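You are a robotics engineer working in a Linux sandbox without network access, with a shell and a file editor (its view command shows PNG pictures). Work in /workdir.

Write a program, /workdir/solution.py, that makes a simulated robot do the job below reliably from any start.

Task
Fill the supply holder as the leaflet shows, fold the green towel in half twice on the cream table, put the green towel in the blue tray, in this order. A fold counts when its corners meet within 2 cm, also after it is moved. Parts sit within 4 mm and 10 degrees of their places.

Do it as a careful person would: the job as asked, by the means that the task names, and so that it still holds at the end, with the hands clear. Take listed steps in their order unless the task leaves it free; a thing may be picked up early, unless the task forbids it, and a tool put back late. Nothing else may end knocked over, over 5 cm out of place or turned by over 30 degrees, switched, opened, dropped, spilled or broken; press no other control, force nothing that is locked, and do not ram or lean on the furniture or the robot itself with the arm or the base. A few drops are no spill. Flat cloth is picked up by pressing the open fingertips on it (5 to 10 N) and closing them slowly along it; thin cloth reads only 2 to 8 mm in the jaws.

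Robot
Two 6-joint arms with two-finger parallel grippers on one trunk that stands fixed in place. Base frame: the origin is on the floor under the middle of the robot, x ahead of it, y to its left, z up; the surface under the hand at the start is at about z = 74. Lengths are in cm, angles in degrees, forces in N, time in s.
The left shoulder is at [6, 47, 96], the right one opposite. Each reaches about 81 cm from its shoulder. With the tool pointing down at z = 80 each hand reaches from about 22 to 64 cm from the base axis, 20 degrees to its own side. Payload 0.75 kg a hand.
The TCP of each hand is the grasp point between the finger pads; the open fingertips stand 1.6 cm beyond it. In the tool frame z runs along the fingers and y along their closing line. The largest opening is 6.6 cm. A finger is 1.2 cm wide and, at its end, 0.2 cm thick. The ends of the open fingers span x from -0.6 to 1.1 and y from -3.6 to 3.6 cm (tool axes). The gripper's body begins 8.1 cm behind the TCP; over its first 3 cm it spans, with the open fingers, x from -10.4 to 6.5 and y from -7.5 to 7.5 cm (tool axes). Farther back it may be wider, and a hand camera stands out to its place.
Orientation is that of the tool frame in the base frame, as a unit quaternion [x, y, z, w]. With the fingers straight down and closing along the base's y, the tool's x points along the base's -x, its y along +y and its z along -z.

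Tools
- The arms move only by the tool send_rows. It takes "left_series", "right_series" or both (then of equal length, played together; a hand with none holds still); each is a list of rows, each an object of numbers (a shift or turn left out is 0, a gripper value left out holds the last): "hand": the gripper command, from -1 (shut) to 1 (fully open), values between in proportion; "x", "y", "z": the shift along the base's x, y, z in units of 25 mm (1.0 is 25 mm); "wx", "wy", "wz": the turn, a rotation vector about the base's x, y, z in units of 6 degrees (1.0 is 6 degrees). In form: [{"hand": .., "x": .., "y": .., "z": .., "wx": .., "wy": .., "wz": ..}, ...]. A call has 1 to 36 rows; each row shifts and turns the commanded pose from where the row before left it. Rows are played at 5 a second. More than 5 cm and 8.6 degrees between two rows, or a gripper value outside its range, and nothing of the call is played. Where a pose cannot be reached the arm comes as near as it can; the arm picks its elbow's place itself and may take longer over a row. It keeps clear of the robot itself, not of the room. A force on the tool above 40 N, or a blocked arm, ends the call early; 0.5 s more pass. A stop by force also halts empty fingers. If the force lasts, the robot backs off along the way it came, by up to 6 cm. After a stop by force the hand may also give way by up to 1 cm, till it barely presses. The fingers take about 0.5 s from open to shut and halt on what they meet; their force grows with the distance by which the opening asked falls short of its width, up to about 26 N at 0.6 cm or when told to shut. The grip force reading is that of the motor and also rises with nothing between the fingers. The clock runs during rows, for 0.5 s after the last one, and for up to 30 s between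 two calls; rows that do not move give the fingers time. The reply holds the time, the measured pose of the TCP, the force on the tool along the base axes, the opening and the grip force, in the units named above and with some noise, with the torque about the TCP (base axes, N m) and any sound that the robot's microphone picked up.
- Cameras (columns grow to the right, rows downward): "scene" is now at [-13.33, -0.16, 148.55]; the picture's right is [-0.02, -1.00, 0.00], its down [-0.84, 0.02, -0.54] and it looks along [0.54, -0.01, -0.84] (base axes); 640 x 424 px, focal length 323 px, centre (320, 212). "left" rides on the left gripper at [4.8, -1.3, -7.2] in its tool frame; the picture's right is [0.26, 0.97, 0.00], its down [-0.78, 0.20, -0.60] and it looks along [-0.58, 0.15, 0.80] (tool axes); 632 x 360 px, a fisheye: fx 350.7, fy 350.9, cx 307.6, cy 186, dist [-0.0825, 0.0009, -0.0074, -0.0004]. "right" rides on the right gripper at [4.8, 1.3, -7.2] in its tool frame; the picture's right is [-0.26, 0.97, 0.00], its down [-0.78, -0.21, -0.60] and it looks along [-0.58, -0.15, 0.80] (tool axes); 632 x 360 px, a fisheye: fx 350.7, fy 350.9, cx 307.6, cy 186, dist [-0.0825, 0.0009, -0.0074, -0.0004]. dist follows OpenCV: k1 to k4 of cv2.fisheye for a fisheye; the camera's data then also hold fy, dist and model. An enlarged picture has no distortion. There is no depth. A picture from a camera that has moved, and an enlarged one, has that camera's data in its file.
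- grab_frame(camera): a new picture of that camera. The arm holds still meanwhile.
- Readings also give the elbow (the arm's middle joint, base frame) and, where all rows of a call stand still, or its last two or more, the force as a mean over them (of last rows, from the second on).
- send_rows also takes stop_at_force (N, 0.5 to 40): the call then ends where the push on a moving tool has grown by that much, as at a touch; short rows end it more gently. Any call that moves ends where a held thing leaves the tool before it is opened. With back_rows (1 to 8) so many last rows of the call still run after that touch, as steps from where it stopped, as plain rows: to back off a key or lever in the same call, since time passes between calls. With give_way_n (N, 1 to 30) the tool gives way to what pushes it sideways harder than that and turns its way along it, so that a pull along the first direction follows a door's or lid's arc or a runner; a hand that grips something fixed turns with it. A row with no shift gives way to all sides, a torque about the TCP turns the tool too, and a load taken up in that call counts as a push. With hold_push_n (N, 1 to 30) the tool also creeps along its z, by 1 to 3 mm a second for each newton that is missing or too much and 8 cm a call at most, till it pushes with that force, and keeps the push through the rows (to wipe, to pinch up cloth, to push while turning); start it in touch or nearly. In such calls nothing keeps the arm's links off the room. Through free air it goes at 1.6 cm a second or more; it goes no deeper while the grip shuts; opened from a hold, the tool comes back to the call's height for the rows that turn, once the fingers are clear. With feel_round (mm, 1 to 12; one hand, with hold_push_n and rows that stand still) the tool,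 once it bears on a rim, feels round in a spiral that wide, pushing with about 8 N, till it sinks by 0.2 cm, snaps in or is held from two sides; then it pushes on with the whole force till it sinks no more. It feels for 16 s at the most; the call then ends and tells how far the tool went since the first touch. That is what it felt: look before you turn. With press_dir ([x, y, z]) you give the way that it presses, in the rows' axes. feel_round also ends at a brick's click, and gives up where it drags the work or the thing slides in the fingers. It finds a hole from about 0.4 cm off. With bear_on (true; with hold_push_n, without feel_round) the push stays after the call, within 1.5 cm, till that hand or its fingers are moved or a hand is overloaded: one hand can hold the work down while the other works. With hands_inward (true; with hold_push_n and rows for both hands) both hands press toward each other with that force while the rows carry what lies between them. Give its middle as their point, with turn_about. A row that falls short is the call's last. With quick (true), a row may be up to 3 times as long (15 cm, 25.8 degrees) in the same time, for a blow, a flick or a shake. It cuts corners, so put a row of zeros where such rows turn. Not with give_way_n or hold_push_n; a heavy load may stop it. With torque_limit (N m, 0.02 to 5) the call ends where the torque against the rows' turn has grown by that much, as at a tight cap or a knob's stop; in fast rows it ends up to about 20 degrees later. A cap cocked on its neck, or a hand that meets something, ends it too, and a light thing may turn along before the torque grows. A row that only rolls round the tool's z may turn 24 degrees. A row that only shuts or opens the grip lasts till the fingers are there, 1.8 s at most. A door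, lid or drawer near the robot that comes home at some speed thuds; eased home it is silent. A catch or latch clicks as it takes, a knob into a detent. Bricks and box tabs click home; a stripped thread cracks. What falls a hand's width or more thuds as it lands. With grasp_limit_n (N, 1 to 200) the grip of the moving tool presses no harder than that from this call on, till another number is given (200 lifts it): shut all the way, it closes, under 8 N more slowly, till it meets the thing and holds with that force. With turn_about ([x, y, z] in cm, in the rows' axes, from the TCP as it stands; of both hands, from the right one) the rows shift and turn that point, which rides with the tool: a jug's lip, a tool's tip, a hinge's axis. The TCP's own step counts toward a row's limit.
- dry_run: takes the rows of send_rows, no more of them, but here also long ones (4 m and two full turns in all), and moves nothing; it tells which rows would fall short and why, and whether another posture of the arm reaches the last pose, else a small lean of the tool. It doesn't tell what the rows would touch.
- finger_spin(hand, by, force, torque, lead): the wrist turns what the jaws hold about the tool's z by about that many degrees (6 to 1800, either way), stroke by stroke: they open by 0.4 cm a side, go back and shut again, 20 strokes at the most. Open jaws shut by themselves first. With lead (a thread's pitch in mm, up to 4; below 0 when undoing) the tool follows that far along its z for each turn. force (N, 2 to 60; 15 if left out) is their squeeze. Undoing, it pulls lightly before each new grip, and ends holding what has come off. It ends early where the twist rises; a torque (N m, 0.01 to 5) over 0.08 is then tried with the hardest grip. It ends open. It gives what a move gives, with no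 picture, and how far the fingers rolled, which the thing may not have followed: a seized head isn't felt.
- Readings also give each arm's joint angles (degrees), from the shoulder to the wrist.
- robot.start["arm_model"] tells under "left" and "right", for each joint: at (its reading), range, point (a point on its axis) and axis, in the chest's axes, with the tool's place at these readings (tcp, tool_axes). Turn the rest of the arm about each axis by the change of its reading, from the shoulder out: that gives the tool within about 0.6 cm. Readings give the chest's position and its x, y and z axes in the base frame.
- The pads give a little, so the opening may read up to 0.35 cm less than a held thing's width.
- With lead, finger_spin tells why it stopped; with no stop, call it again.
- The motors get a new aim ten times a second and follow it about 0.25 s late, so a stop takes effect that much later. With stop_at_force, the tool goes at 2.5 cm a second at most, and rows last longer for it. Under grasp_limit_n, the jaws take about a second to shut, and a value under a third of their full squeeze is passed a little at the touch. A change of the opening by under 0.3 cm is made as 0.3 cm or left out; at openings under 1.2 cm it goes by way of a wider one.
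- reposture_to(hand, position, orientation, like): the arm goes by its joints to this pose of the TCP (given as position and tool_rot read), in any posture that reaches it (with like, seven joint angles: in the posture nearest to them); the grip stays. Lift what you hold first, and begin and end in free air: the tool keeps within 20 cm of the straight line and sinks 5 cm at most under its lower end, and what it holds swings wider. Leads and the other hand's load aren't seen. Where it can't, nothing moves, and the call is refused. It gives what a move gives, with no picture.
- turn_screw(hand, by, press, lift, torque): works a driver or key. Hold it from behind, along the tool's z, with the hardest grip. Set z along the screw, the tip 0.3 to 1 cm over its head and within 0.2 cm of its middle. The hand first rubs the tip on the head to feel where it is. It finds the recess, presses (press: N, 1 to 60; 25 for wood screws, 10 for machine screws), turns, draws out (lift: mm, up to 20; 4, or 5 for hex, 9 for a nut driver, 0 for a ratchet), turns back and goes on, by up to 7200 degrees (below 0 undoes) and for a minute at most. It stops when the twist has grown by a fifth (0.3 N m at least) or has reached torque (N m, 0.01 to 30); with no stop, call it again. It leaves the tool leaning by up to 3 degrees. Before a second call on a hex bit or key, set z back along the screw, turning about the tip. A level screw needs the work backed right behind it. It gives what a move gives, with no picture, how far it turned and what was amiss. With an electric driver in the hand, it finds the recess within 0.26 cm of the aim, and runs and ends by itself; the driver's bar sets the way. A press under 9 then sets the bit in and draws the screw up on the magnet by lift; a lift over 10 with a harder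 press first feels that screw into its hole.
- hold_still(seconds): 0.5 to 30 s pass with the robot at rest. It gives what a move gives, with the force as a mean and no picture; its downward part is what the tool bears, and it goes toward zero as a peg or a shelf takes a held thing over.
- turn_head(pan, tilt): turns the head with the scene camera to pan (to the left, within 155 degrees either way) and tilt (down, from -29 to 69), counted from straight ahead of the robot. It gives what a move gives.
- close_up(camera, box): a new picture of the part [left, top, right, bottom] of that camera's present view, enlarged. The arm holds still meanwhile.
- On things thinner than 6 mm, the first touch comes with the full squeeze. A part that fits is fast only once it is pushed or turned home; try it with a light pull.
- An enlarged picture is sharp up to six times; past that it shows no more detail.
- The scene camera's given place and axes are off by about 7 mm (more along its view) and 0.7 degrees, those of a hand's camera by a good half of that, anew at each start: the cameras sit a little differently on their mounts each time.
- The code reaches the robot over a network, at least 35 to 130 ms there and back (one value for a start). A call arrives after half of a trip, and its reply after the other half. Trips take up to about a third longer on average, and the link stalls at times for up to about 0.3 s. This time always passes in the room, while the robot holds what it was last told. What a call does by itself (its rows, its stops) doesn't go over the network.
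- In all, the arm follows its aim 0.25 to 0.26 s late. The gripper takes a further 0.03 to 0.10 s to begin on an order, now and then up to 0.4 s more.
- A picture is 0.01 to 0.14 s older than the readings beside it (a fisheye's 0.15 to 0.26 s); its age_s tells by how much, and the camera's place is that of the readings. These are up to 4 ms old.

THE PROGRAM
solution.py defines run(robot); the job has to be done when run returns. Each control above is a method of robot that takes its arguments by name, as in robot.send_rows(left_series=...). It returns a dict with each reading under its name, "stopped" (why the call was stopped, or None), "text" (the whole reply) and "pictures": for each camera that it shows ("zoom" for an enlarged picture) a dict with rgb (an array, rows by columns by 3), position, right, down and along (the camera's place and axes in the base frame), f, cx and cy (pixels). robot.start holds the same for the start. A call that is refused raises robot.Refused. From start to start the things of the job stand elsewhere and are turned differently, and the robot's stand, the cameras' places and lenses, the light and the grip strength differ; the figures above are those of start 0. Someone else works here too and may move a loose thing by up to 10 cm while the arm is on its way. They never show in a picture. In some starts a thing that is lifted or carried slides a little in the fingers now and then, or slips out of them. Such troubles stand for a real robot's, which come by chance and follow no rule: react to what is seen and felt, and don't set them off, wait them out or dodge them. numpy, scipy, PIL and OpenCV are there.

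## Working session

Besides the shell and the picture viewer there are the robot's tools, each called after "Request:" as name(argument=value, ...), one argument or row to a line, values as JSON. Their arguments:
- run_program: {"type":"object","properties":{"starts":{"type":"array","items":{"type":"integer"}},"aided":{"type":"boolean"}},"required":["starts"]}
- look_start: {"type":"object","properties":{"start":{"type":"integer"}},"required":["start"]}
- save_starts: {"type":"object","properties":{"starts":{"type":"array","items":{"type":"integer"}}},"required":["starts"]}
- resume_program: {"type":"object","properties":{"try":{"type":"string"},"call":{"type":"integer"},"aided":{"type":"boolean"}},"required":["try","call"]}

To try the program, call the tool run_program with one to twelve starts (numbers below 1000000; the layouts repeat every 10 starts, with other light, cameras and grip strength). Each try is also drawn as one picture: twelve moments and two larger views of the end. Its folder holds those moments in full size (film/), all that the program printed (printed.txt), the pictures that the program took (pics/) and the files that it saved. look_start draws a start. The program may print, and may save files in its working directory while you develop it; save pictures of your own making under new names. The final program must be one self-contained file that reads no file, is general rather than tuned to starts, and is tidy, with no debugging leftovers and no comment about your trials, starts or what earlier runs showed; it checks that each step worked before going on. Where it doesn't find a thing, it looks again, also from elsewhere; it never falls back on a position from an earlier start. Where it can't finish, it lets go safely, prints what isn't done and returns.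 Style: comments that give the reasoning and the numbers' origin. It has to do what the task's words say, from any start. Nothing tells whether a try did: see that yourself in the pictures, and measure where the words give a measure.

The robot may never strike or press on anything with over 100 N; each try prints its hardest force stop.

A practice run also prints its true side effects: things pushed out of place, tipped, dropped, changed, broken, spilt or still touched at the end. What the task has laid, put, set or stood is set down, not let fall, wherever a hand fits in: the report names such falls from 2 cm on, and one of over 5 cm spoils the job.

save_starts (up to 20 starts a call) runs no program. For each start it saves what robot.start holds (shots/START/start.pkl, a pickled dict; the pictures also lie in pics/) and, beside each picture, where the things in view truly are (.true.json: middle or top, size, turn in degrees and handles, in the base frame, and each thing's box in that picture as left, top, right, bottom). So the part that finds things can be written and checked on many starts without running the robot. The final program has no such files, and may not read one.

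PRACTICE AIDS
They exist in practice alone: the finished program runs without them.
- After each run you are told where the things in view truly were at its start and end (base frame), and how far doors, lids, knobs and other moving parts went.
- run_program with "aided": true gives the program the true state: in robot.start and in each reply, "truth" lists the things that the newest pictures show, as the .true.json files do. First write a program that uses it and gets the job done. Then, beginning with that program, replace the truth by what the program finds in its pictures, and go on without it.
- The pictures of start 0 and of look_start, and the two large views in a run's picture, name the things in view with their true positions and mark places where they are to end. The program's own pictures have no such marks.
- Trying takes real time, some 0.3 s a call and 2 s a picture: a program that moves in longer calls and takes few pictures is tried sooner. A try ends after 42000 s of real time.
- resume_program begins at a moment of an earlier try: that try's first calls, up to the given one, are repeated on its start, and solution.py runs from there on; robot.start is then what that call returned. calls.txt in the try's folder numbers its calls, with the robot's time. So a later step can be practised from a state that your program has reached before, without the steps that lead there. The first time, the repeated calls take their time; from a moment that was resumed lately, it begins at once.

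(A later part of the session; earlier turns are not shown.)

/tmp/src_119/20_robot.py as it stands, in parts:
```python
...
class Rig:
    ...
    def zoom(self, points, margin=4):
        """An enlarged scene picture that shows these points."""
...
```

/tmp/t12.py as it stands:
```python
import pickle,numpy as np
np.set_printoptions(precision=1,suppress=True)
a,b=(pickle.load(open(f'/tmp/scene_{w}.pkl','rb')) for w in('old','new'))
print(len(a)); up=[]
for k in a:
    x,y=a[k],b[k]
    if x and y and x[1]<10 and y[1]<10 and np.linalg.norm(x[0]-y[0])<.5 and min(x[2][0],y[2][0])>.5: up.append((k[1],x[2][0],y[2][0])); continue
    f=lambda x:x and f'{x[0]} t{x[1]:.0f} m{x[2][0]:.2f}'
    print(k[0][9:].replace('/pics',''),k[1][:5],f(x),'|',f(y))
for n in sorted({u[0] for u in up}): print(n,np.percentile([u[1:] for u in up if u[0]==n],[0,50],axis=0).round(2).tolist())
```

View /tmp/m.png

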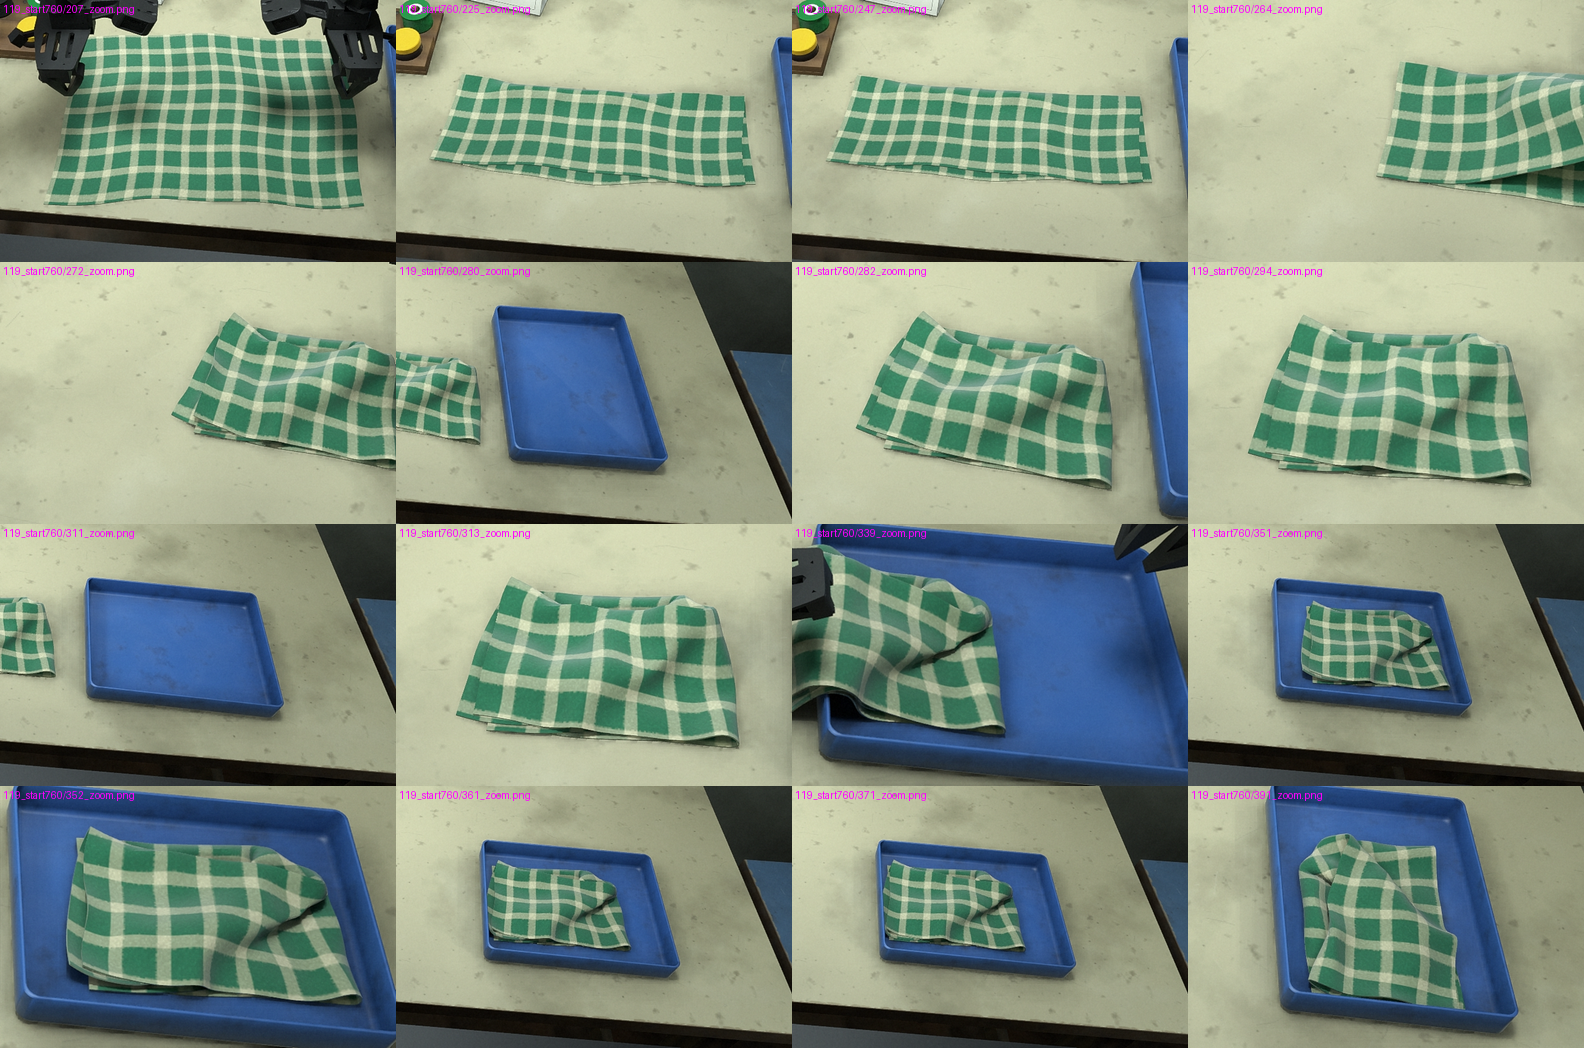

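```bash
cd /workdir; grep -n "class Towel" -A75 src/15_things.py; grep -n "def find_towel" -A22 src/*.py; grep -n "def look_for" -A22 src/*.py; grep -n "def persist" -A22 src/*.py; ls runs/119_start760; cat dev/lib.py | head -40
```

```text
src/40_survey.py:169:def find_towel(rig, overview):
src/40_survey.py-170-    plan = Plan(*WORK_AREA, 0.3, TABLE)
src/40_survey.py-171-    for contour in blobs(plan.draw(overview, colour_map(overview, "green")) > 0.4, close=4, least=60 / 0.09)[:1]:
src/40_survey.py-172-        rough = plan.place(contour)
src/40_survey.py-173-        return Towel(rig.zoom(block(rough.min(0) - [3, 3, 0], rough.max(0) + [3, 3, 2])), rough)
src/40_survey.py-174-    return None
src/40_survey.py-175-
src/40_survey.py-176-
src/40_survey.py-177-def look_for(rig, finder, what, overview=None):
src/40_survey.py-178-    """Run a finder on a picture of the table; failing that, clear the view and try with the head turned."""
src/40_survey.py-179-    found = finder(rig, overview or rig.zoom(OVERVIEW))
src/40_survey.py-180-    for head in HEAD_VIEWS if found is None else ():
src/40_survey.py-181-        rig.park()
src/40_survey.py-182-        rig.aim_head(*head)
src/40_survey.py-183-        found = finder(rig, rig.zoom(OVERVIEW))
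src/40_survey.py-184-        if found is not None:
src/40_survey.py-185-            if head != HEAD_VIEWS[0]:
src/40_survey.py-186-                rig.aim_head(*HEAD_VIEWS[0])
src/40_survey.py-187-            break
src/40_survey.py-188-    if found is None:
src/40_survey.py-189-        raise Trouble(f"cannot find {what}")
src/40_survey.py-190-    return found
src/40_survey.py-191-
src/40_survey.py:177:def look_for(rig, finder, what, overview=None):
src/40_survey.py-178-    """Run a finder on a picture of the table; failing that, clear the view and try with the head turned."""
src/40_survey.py-179-    found = finder(rig, overview or rig.zoom(OVERVIEW))
src/40_survey.py-180-    for head in HEAD_VIEWS if found is None else ():
src/40_survey.py-181-        rig.park()
src/40_survey.py-182-        rig.aim_head(*head)
src/40_survey.py-183-        found = finder(rig, rig.zoom(OVERVIEW))
src/40_survey.py-184-        if found is not None:
src/40_survey.py-185-            if head != HEAD_VIEWS[0]:
src/40_survey.py-186-                rig.aim_head(*HEAD_VIEWS[0])
src/40_survey.py-187-            break
src/40_survey.py-188-    if found is None:
src/40_survey.py-189-        raise Trouble(f"cannot find {what}")
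src/40_survey.py-190-    return found
src/40_survey.py-191-
src/40_survey.py-192-
src/40_survey.py-193-def level_scene(rig, holder, tray, eye):
src/40_survey.py-194-    """Correct the scene camera, along its view and about the forward axis, so that both things stand on the table."""
src/40_survey.py-195-    places = np.array([holder.world([Holder.DEPTH / 2, 0, 0]), tray.pos])
src/40_survey.py-196-    along = unit(SCENE_PIVOT - eye)
src/40_survey.py-197-    slopes = np.c_[np.radians(places[:, 1] - SCENE_PIVOT[1]), [along[2]] * 2]
src/40_survey.py-198-    roll, shift = np.linalg.solve(slopes.T @ slopes + np.diag([0.1, 0.02]), slopes.T @ (TABLE - places[:, 2]))
src/40_survey.py-199-    rig.scene_error = np.r_[roll, 0, 0, shift * along]
src/20_robot.py:309:def persist(rig, step, *arguments, tries=3, regroup=None):
src/20_robot.py-310-    """Do a step, starting it afresh with empty, parked hands (and after regroup) at each setback."""
src/20_robot.py-311-    for _ in range(tries):
src/20_robot.py-312-        try:
src/20_robot.py-313-            return step(*arguments)
src/20_robot.py-314-        except Setback as setback:
src/20_robot.py-315-            reason = str(setback)
src/20_robot.py-316-            print(f"Setback: {reason}.")
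src/20_robot.py-317-            log('SETBACK',reason) #DEV
src/20_robot.py-318-            rig.withdraw()
src/20_robot.py-319-            if regroup:
src/20_robot.py-320-                regroup()
src/20_robot.py-321-    raise Trouble(reason)
calls.txt
film
film.png
pics
printed.txt
solution.py
import sys,glob,pickle,json,time
sys.path.insert(0,'/workdir/dev')
from off import load,save
for _f in sorted(glob.glob('/workdir/src/[1-8]*.py')): exec(compile(open(_f).read(),_f,'exec'))
np.set_printoptions(precision=2,suppress=True,linewidth=200)
def mkview(d):
    v=View.__new__(View); v.__dict__.update(d); v.maps={}; return v
def grid(ims,cols,f='/workdir/pics/a.png',scale=1):
    h=max(i.shape[0] for i in ims);w=max(i.shape[1] for i in ims)
    ims=[np.dstack([i]*3) if i.ndim==2 else i for i in ims]
    ims=[cv2.copyMakeBorder(i.astype('u1'),0,h-i.shape[0],0,w-i.shape[1],0) for i in ims]
    ims+=[ims[0]*0]*(-len(ims)%cols)
    m=np.vstack([np.hstack(ims[i:i+cols]) for i in range(0,len(ims),cols)])
    save(f,cv2.resize(m,None,fx=scale,fy=scale,interpolation=cv2.INTER_AREA))
def dots(im,uv,col=(0,255,255),r=0.7):
    for a in np.asarray(uv).reshape(-1,2):
        if np.all(np.abs(a)<5000): cv2.circle(im,(int(a[0]*16),int(a[1]*16)),int(r*16),col,-1,cv2.LINE_AA,4)
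    return im
CC=dict(cream=(120,110,60),white=(255,255,255),wood=(200,90,200),green=(0,255,0),blue=(0,80,255),red=(255,0,0),yellow=(255,255,0),orange=(255,140,0))
def classes(v): return sum(colour_map(v,k)[...,None]*np.array(c) for k,c in CC.items()).clip(0,255)
```

```bash
cd /workdir; cat > dev/t19.py <<'EOF'
# montage of the pictures around fold 2 in unaided runs
import sys,glob,json,numpy as np,subprocess
from PIL import Image
run,which=sys.argv[1],sys.argv[2]
for d in sorted(glob.glob(f'/workdir/runs/{run}_*')):
    P=sorted(glob.glob(d+'/pics/*zoom.png'))
    print(d[-3:],len(P),[p[-12:-9] for p in P[-40:-30]])
EOF
python3 dev/t19.py 119 a; cat runs/119_start760/calls.txt | sed -n 225,250p | cut -c1-150
```

```text
760 56 ['224', '225', '246', '247', '250', '264', '272', '279', '280', '281']
761 56 ['226', '227', '248', '249', '252', '267', '275', '281', '282', '283']
762 56 ['246', '247', '267', '268', '272', '286', '294', '301', '302', '303']
763 56 ['225', '226', '247', '248', '251', '265', '273', '280', '281', '282']
764 56 ['224', '225', '246', '247', '250', '265', '273', '279', '280', '281']
765 56 ['228', '229', '250', '251', '254', '268', '276', '283', '284', '285']
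766 61 ['294', '295', '316', '317', '320', '334', '342', '348', '349', '350']
767 56 ['220', '221', '242', '243', '246', '261', '269', '275', '276', '277']
768 56 ['229', '230', '251', '252', '255', '270', '277', '284', '285', '286']
769 56 ['228', '229', '250', '251', '254', '268', '276', '283', '284', '285']
772 56 ['225', '226', '247', '248', '251', '266', '274', '280', '281', '282']
777 56 ['222', '223', '244', '245', '248', '263', '271', '277', '278', '279']
225 279.1 s send_rows
226 280.1 s send_rows
227 281.0 s send_rows
228 282.8 s send_rows
229 286.5 s send_rows
230 290.3 s send_rows
231 290.3 s close_up
232 293.4 s send_rows
233 294.9 s send_rows
234 296.6 s send_rows
235 298.8 s send_rows
236 300.5 s send_rows
237 302.5 s send_rows
238 302.5 s close_up
239 304.6 s send_rows
240 307.0 s send_rows
241 308.7 s send_rows
242 310.1 s send_rows
243 314.2 s send_rows
244 314.3 s close_up
245 314.4 s close_up
246 314.6 s close_up
247 314.7 s close_up
248 318.8 s send_rows
249 318.8 s close_up
250 319.9 s send_rows
```

```bash
cd /workdir; cmp solution.py dev/final_119.py && echo same; grep -n "class Towel" src/*.py; awk '/^class Towel/{f=1} f{print} /^def find_towel/{exit}' src/40_survey.py
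F=""; for d in runs/119_*; do P=($(ls $d/pics/*zoom.png)); n=${#P[@]}; F="$F ${P[$((n-35))]} ${P[$((n-30))]}"; done; python3 mont.py /tmp/m.png 6 0.45 $F
```

```text
same
src/40_survey.py:135:class Towel:
class Towel:
    """The towel as a scene picture shows it from above: its green pattern, its outline, and the outline's
    corners (near left, near right, far right, far left)."""

    def __init__(self, view, rough):
        self.view, self.plan = view, Plan(rough.min(0) - 12, rough.max(0) + 12, 0.1, TABLE + 0.1)
        self.pattern = self.plan.draw(view, greenness(view.rgb))
        patches = blobs(self.pattern > 0.05, close=10, least=10 / self.plan.cell ** 2)
        if not patches:
            raise Setback("the towel is not where it should be")
        checks = filled(patches[0], self.plan.shape)
        # Its pale stripes reach up to 0.7 cm beyond the green checks, and are a tenth greener than the table.
        top = blur(self.plan.draw(view, view.rgb), 0.8) + 2
        tint = np.log(top[..., 1] / top[..., 0])
        bare = self.plan.draw(view, colour_map(view, "cream")) * (1 - cv2.dilate(checks, disc(9)))
        tint -= blur(tint * bare, 20) / (blur(bare, 20) + 1e-6)
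        cloth = checks | (tint > 0.06) & (top.min(2) > 30) & cv2.dilate(checks, disc(7))
        self.outline = self.plan.place(blobs(cv2.morphologyEx(cloth, cv2.MORPH_OPEN, disc(1)), close=10)[0])
        self.middle = (self.outline.min(0) + self.outline.max(0)) / 2
        angle = cv2.minAreaRect(self.outline[:, :2].astype(np.float32))[2]
        self.axes = rot([0, 0, (angle + 45) % 90 - 45])
        ways = np.array([[-1, 1, 0], [-1, -1, 0], [1, -1, 0], [1, 1, 0]]) @ self.axes.T
        self.corners = self.outline[np.argmax(self.outline @ ways.T, axis=0)]
        self.size = np.ptp(np.percentile(self.outline @ self.axes, [8, 92], axis=0), axis=0)[:2]

    def edge(self, point, way, half=1.2):
        """Where a path 2 * half wide through point, going that way, leaves the towel."""
        offsets = self.outline - at(point, self.plan.z)
        along = offsets[np.abs(offsets @ np.cross(UP, way)) < half] @ way
        if not len(along):
            raise Setback("the towel lies out of shape")
        return at(point, TABLE) + way * along.max()


def find_towel(rig, overview):
```

View /tmp/m.png

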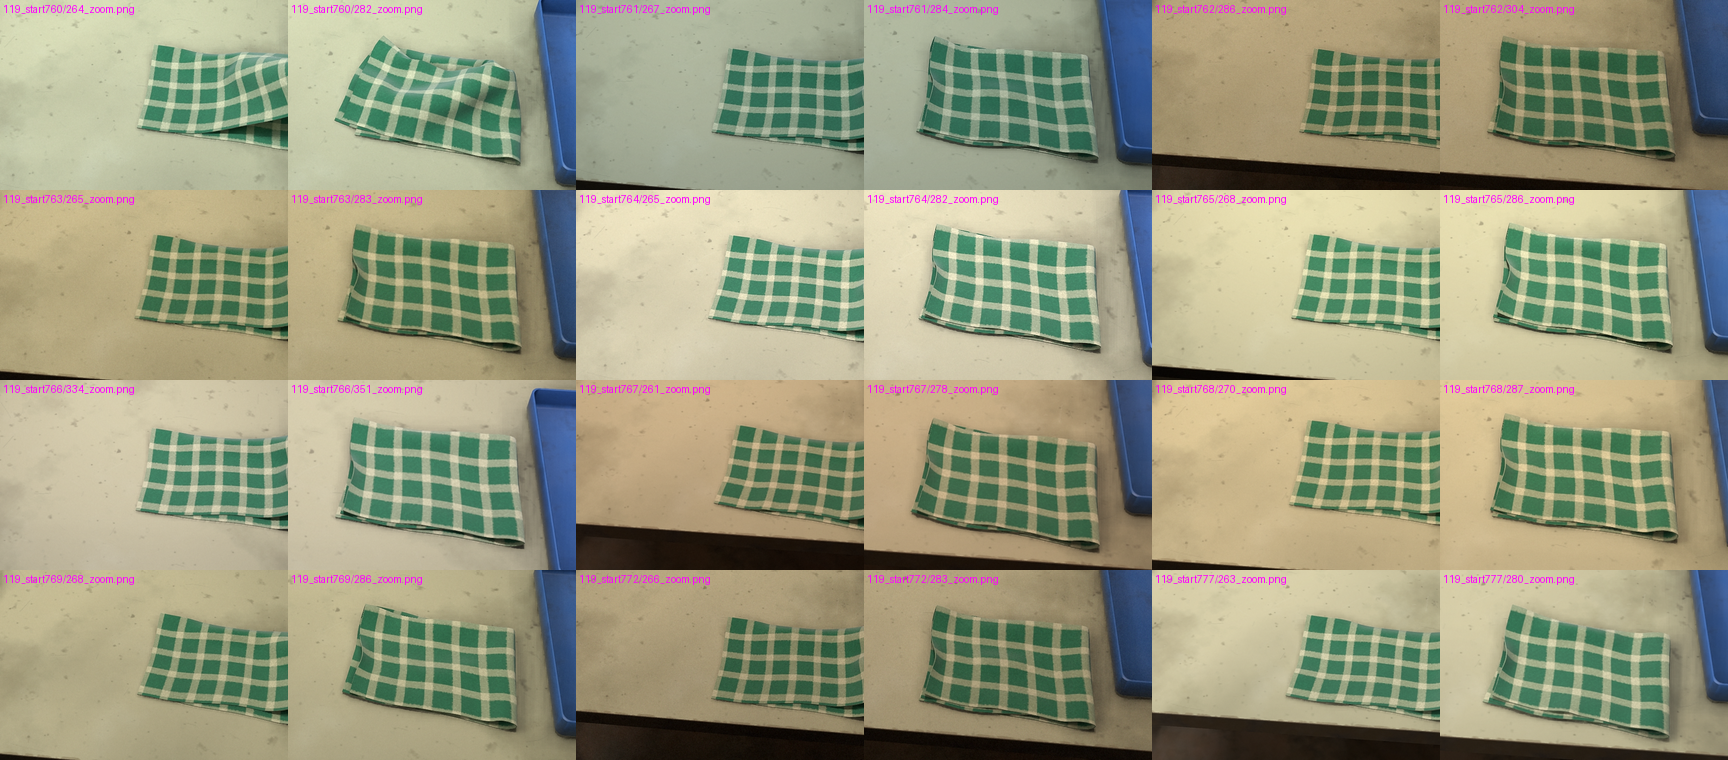

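```bash
cd /workdir; ls runs/119_start760/film; sed -n 186,222p runs/119_start760/calls.txt | tr '\n' ';'; echo; sed -n 186,222p runs/119_start761/calls.txt | tr '\n' ';'; echo; cat runs/119_start760/pics/264_zoom.json | head -c 700; echo
```

```text
00_0s.png
01_21s.png
02_48s.png
03_72s.png
04_96s.png
05_119s.png
06_151s.png
07_192s.png
08_248s.png
09_310s.png
10_389s.png
11_463s.png
186 220.9 s send_rows;187 223.0 s send_rows;188 227.2 s send_rows;189 228.8 s send_rows;190 229.9 s send_rows;191 231.6 s send_rows;192 235.4 s send_rows;193 236.9 s send_rows;194 237.0 s close_up;195 237.1 s close_up;196 239.1 s send_rows;197 242.3 s send_rows;198 243.3 s send_rows;199 244.2 s send_rows;200 246.0 s send_rows;201 246.9 s send_rows;202 248.1 s send_rows;203 249.0 s send_rows;204 249.9 s send_rows;205 251.7 s send_rows;206 252.6 s send_rows;207 253.7 s send_rows;208 254.6 s send_rows;209 255.6 s send_rows;210 257.3 s send_rows;211 258.2 s send_rows;212 261.2 s send_rows;213 262.8 s send_rows;214 262.8 s close_up;215 262.9 s close_up;216 264.8 s send_rows;217 267.2 s send_rows;218 267.2 s close_up;219 268.5 s send_rows;220 269.4 s send_rows;221 271.2 s send_rows;222 272.9 s send_rows;
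186 226.2 s send_rows;187 228.4 s send_rows;188 233.4 s send_rows;189 235.0 s send_rows;190 236.2 s send_rows;191 237.8 s send_rows;192 241.6 s send_rows;193 243.2 s send_rows;194 243.2 s close_up;195 243.4 s close_up;196 245.3 s send_rows;197 248.5 s send_rows;198 249.5 s send_rows;199 250.5 s send_rows;200 252.3 s send_rows;201 253.3 s send_rows;202 254.3 s send_rows;203 255.4 s send_rows;204 256.4 s send_rows;205 258.2 s send_rows;206 259.2 s send_rows;207 260.2 s send_rows;208 261.2 s send_rows;209 262.2 s send_rows;210 264.0 s send_rows;211 265.0 s send_rows;212 268.0 s send_rows;213 269.6 s send_rows;214 269.6 s close_up;215 269.8 s close_up;216 271.8 s send_rows;217 274.2 s send_rows;218 274.3 s close_up;219 275.6 s send_rows;220 276.6 s send_rows;221 278.3 s send_rows;222 280.1 s send_rows;
{"position": [-12.51, 0.71, 149.58], "right": [0.0871, -0.9962, 0.0], "down": [-0.7639, -0.0668, -0.6418], "along": [0.6394, 0.0559, -0.7668], "f": 1501.8, "cx": 242.9, "cy": 67.5, "age_s": 0.019}
```

View /workdir/runs/119_start760/film.png

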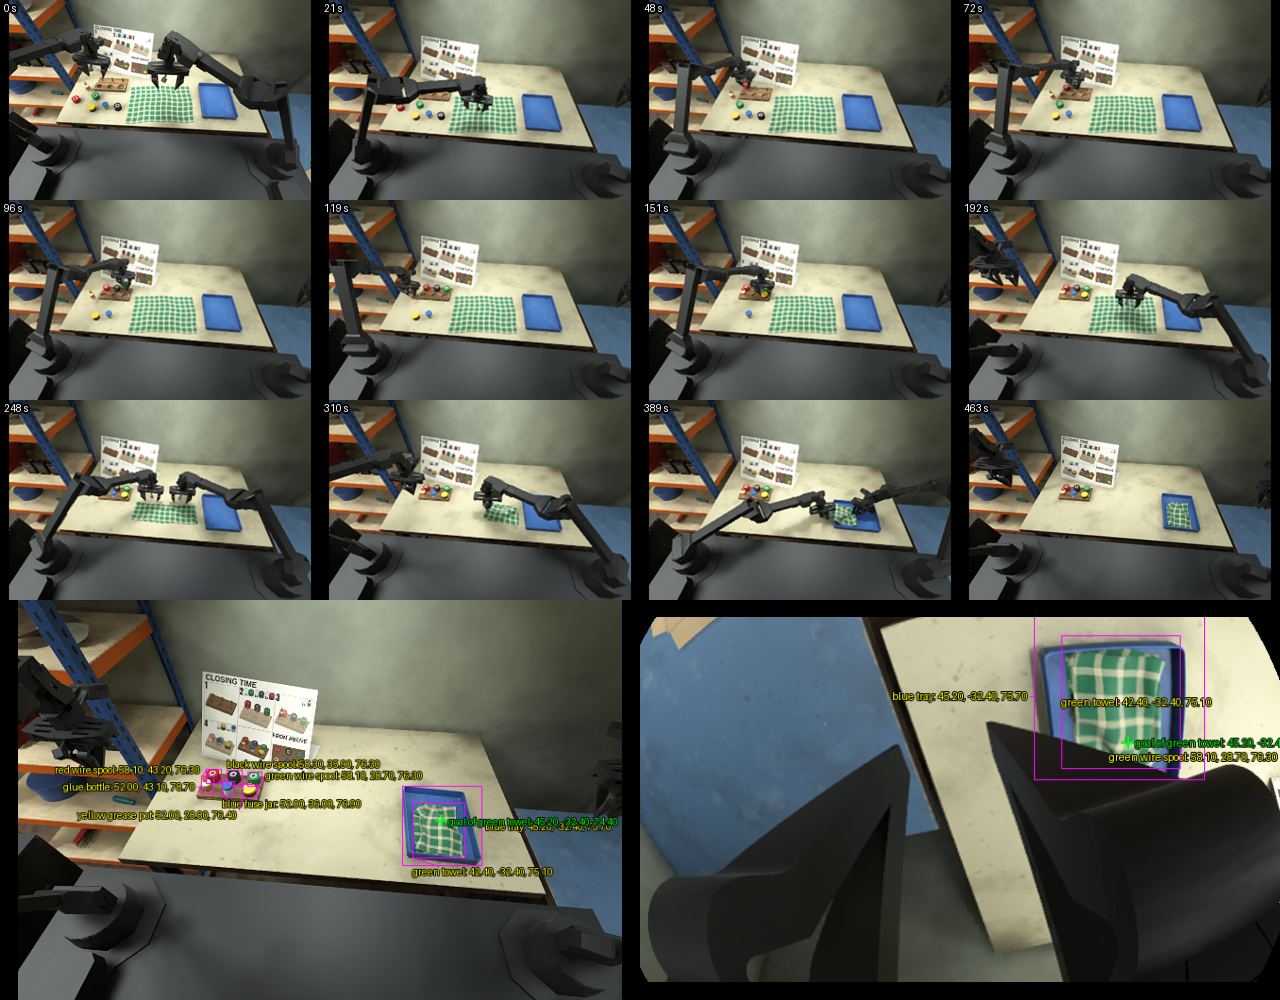

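```bash
cd /workdir; cat > dev/t19.py <<'EOF'
# fold-2 sweep: widths and corners in dev runs
import sys,glob,re
for run in sys.argv[1:]:
  for d in sorted(glob.glob(f'/workdir/runs/{run}_*')):
    T=open(d+'/printed.txt').read().split('\n')
    i=[k for k,l in enumerate(T) if 'SW level' in l]
    if not i: continue
    i=i[0]; seg=T[i:i+40]
    lv=seg[0].split('SW level')[1]; en=[l for l in seg if 'SW end' in l]
    car=[l for l in seg if 'carried' in l]
    w=[re.findall(r'\]\), ([0-9.]+)\)',l)[:1] for l in car[:3]]
    fold=[l for l in T if 'SEEN folded twice' in l]
    print(d.split('/')[-1],re.sub(r'\s+',' ',lv)[:42],'|',re.sub(r'\s+',' ',en[0].split('SW end')[1])[:42] if en else '',sum(w,[]),re.sub(r'\s+',' ',fold[0])[-75:] if fold else '')
EOF
python3 dev/t19.py 112 113 114 | cut -c1-230; grep -n "SW level" -B3 -A22 runs/114_start740/printed.txt | head -34 | cut -c1-260
```

```text
(no output)
```

```bash
cd /workdir; ls -d runs/11[234]_* | tr '\n' ' '; ls runs/114_start740; wc runs/114_start740/printed.txt; cat dev/t12.py; cat dev/exp62.py; cat build.sh
```

```text
runs/112_start700 runs/112_start701 runs/112_start702 runs/112_start703 runs/112_start704 runs/112_start705 runs/112_start706 runs/112_start707 runs/112_start708 runs/112_start709 runs/112_start712 runs/112_start717 runs/113_start720 runs/113_start721 runs/113_start722 runs/113_start723 runs/113_start724 runs/113_start725 runs/113_start726 runs/113_start727 runs/113_start728 runs/113_start729 runs/113_start732 runs/113_start737 runs/114_start740 runs/114_start741 runs/114_start742 runs/114_start743 runs/114_start744 runs/114_start745 runs/114_start746 runs/114_start747 runs/114_start748 runs/114_start749 runs/114_start752 runs/114_start757 cal.pkl
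calls.txt
film
film.png
k001.jpg
k002.jpg
k003.jpg
k004.jpg
k005.jpg
k006.jpg
k007.jpg
k008.jpg
k009.jpg
k010.jpg
k011.jpg
k012.jpg
k013.jpg
k014.jpg
k015.jpg
k016.jpg
k017.jpg
k018.jpg
k019.jpg
k020.jpg
k021.jpg
k022.jpg
k023.jpg
k024.jpg
k025.jpg
log.txt
pics
printed.txt
scn.pkl
solution.py
 1  2 10 runs/114_start740/printed.txt
import glob,re,sys,numpy as np
def C(l):
    m=re.search(r'(\[[^\[\]]*\])\+(\[\[.*\]\]) max (\S+) top (\S+)',l); return (np.array(eval(m.group(2))),m.group(3),np.array(eval(m.group(1)))) if m else None
f=lambda c:' '.join('%4.1f'%v for v in c)
pat=sys.argv[2] if len(sys.argv)>2 else '.'
for d in sorted(glob.glob(f'runs/{sys.argv[1]}_*')):
    L=open(d+'/log.txt').read().split('\n'); print(d[-3:],[l for l in L if 'VAR' in l][0][7:],[l[:80] for l in L if ('SETBACK' in l or 'TROUBLE' in l)] or '')
    seen=0
    for l in L:
        m=re.search(r'SNAP (\S+)|SEEN (folded twice)',l); c=m and C(l)
        if not c: continue
        n=m.group(1) or 'table'
        if n=='table': seen+=1
        if re.search(pat,n) and (n!='table' or seen==1): print(f'    {n:10s} y {f(c[0][:,1])} | x {f(c[0][:,0])} | z {f(c[0][:,2])} | z0 {c[2][2]-74:4.1f} y0 {c[2][1]:5.1f} = {c[1]}')
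_run=run
def record(*a,**k): pass
def run(robot):
    log('VAR',P)
    cloth_only(); return _run(robot)
#!/bin/bash
# build.sh final | [CAL=file.pkl] build.sh [extra dev files...]: concatenates the sources into solution.py
cd /workdir
if [ "$1" = final ]; then cat src/*.py | python3 -c "
import sys
ded=None
for l in sys.stdin:
    ind=len(l)-len(l.lstrip())
    if l.rstrip().endswith('#DEV'):
        if l.split('#DEV')[0].rstrip().endswith(':'): ded=ind
        continue
    if ded is not None and l.strip() and ind>ded: l=l[4:]
    else: ded=None
    sys.stdout.write(l)" > solution.py
else cat src/*.py dev/devlib.py "$@" > solution.py; fi
if [ -n "$CAL" ]; then echo "CAL='$(base64 -w0 $CAL)'" >> solution.py; fi
python3 -c "import ast;ast.parse(open('solution.py').read())"
```

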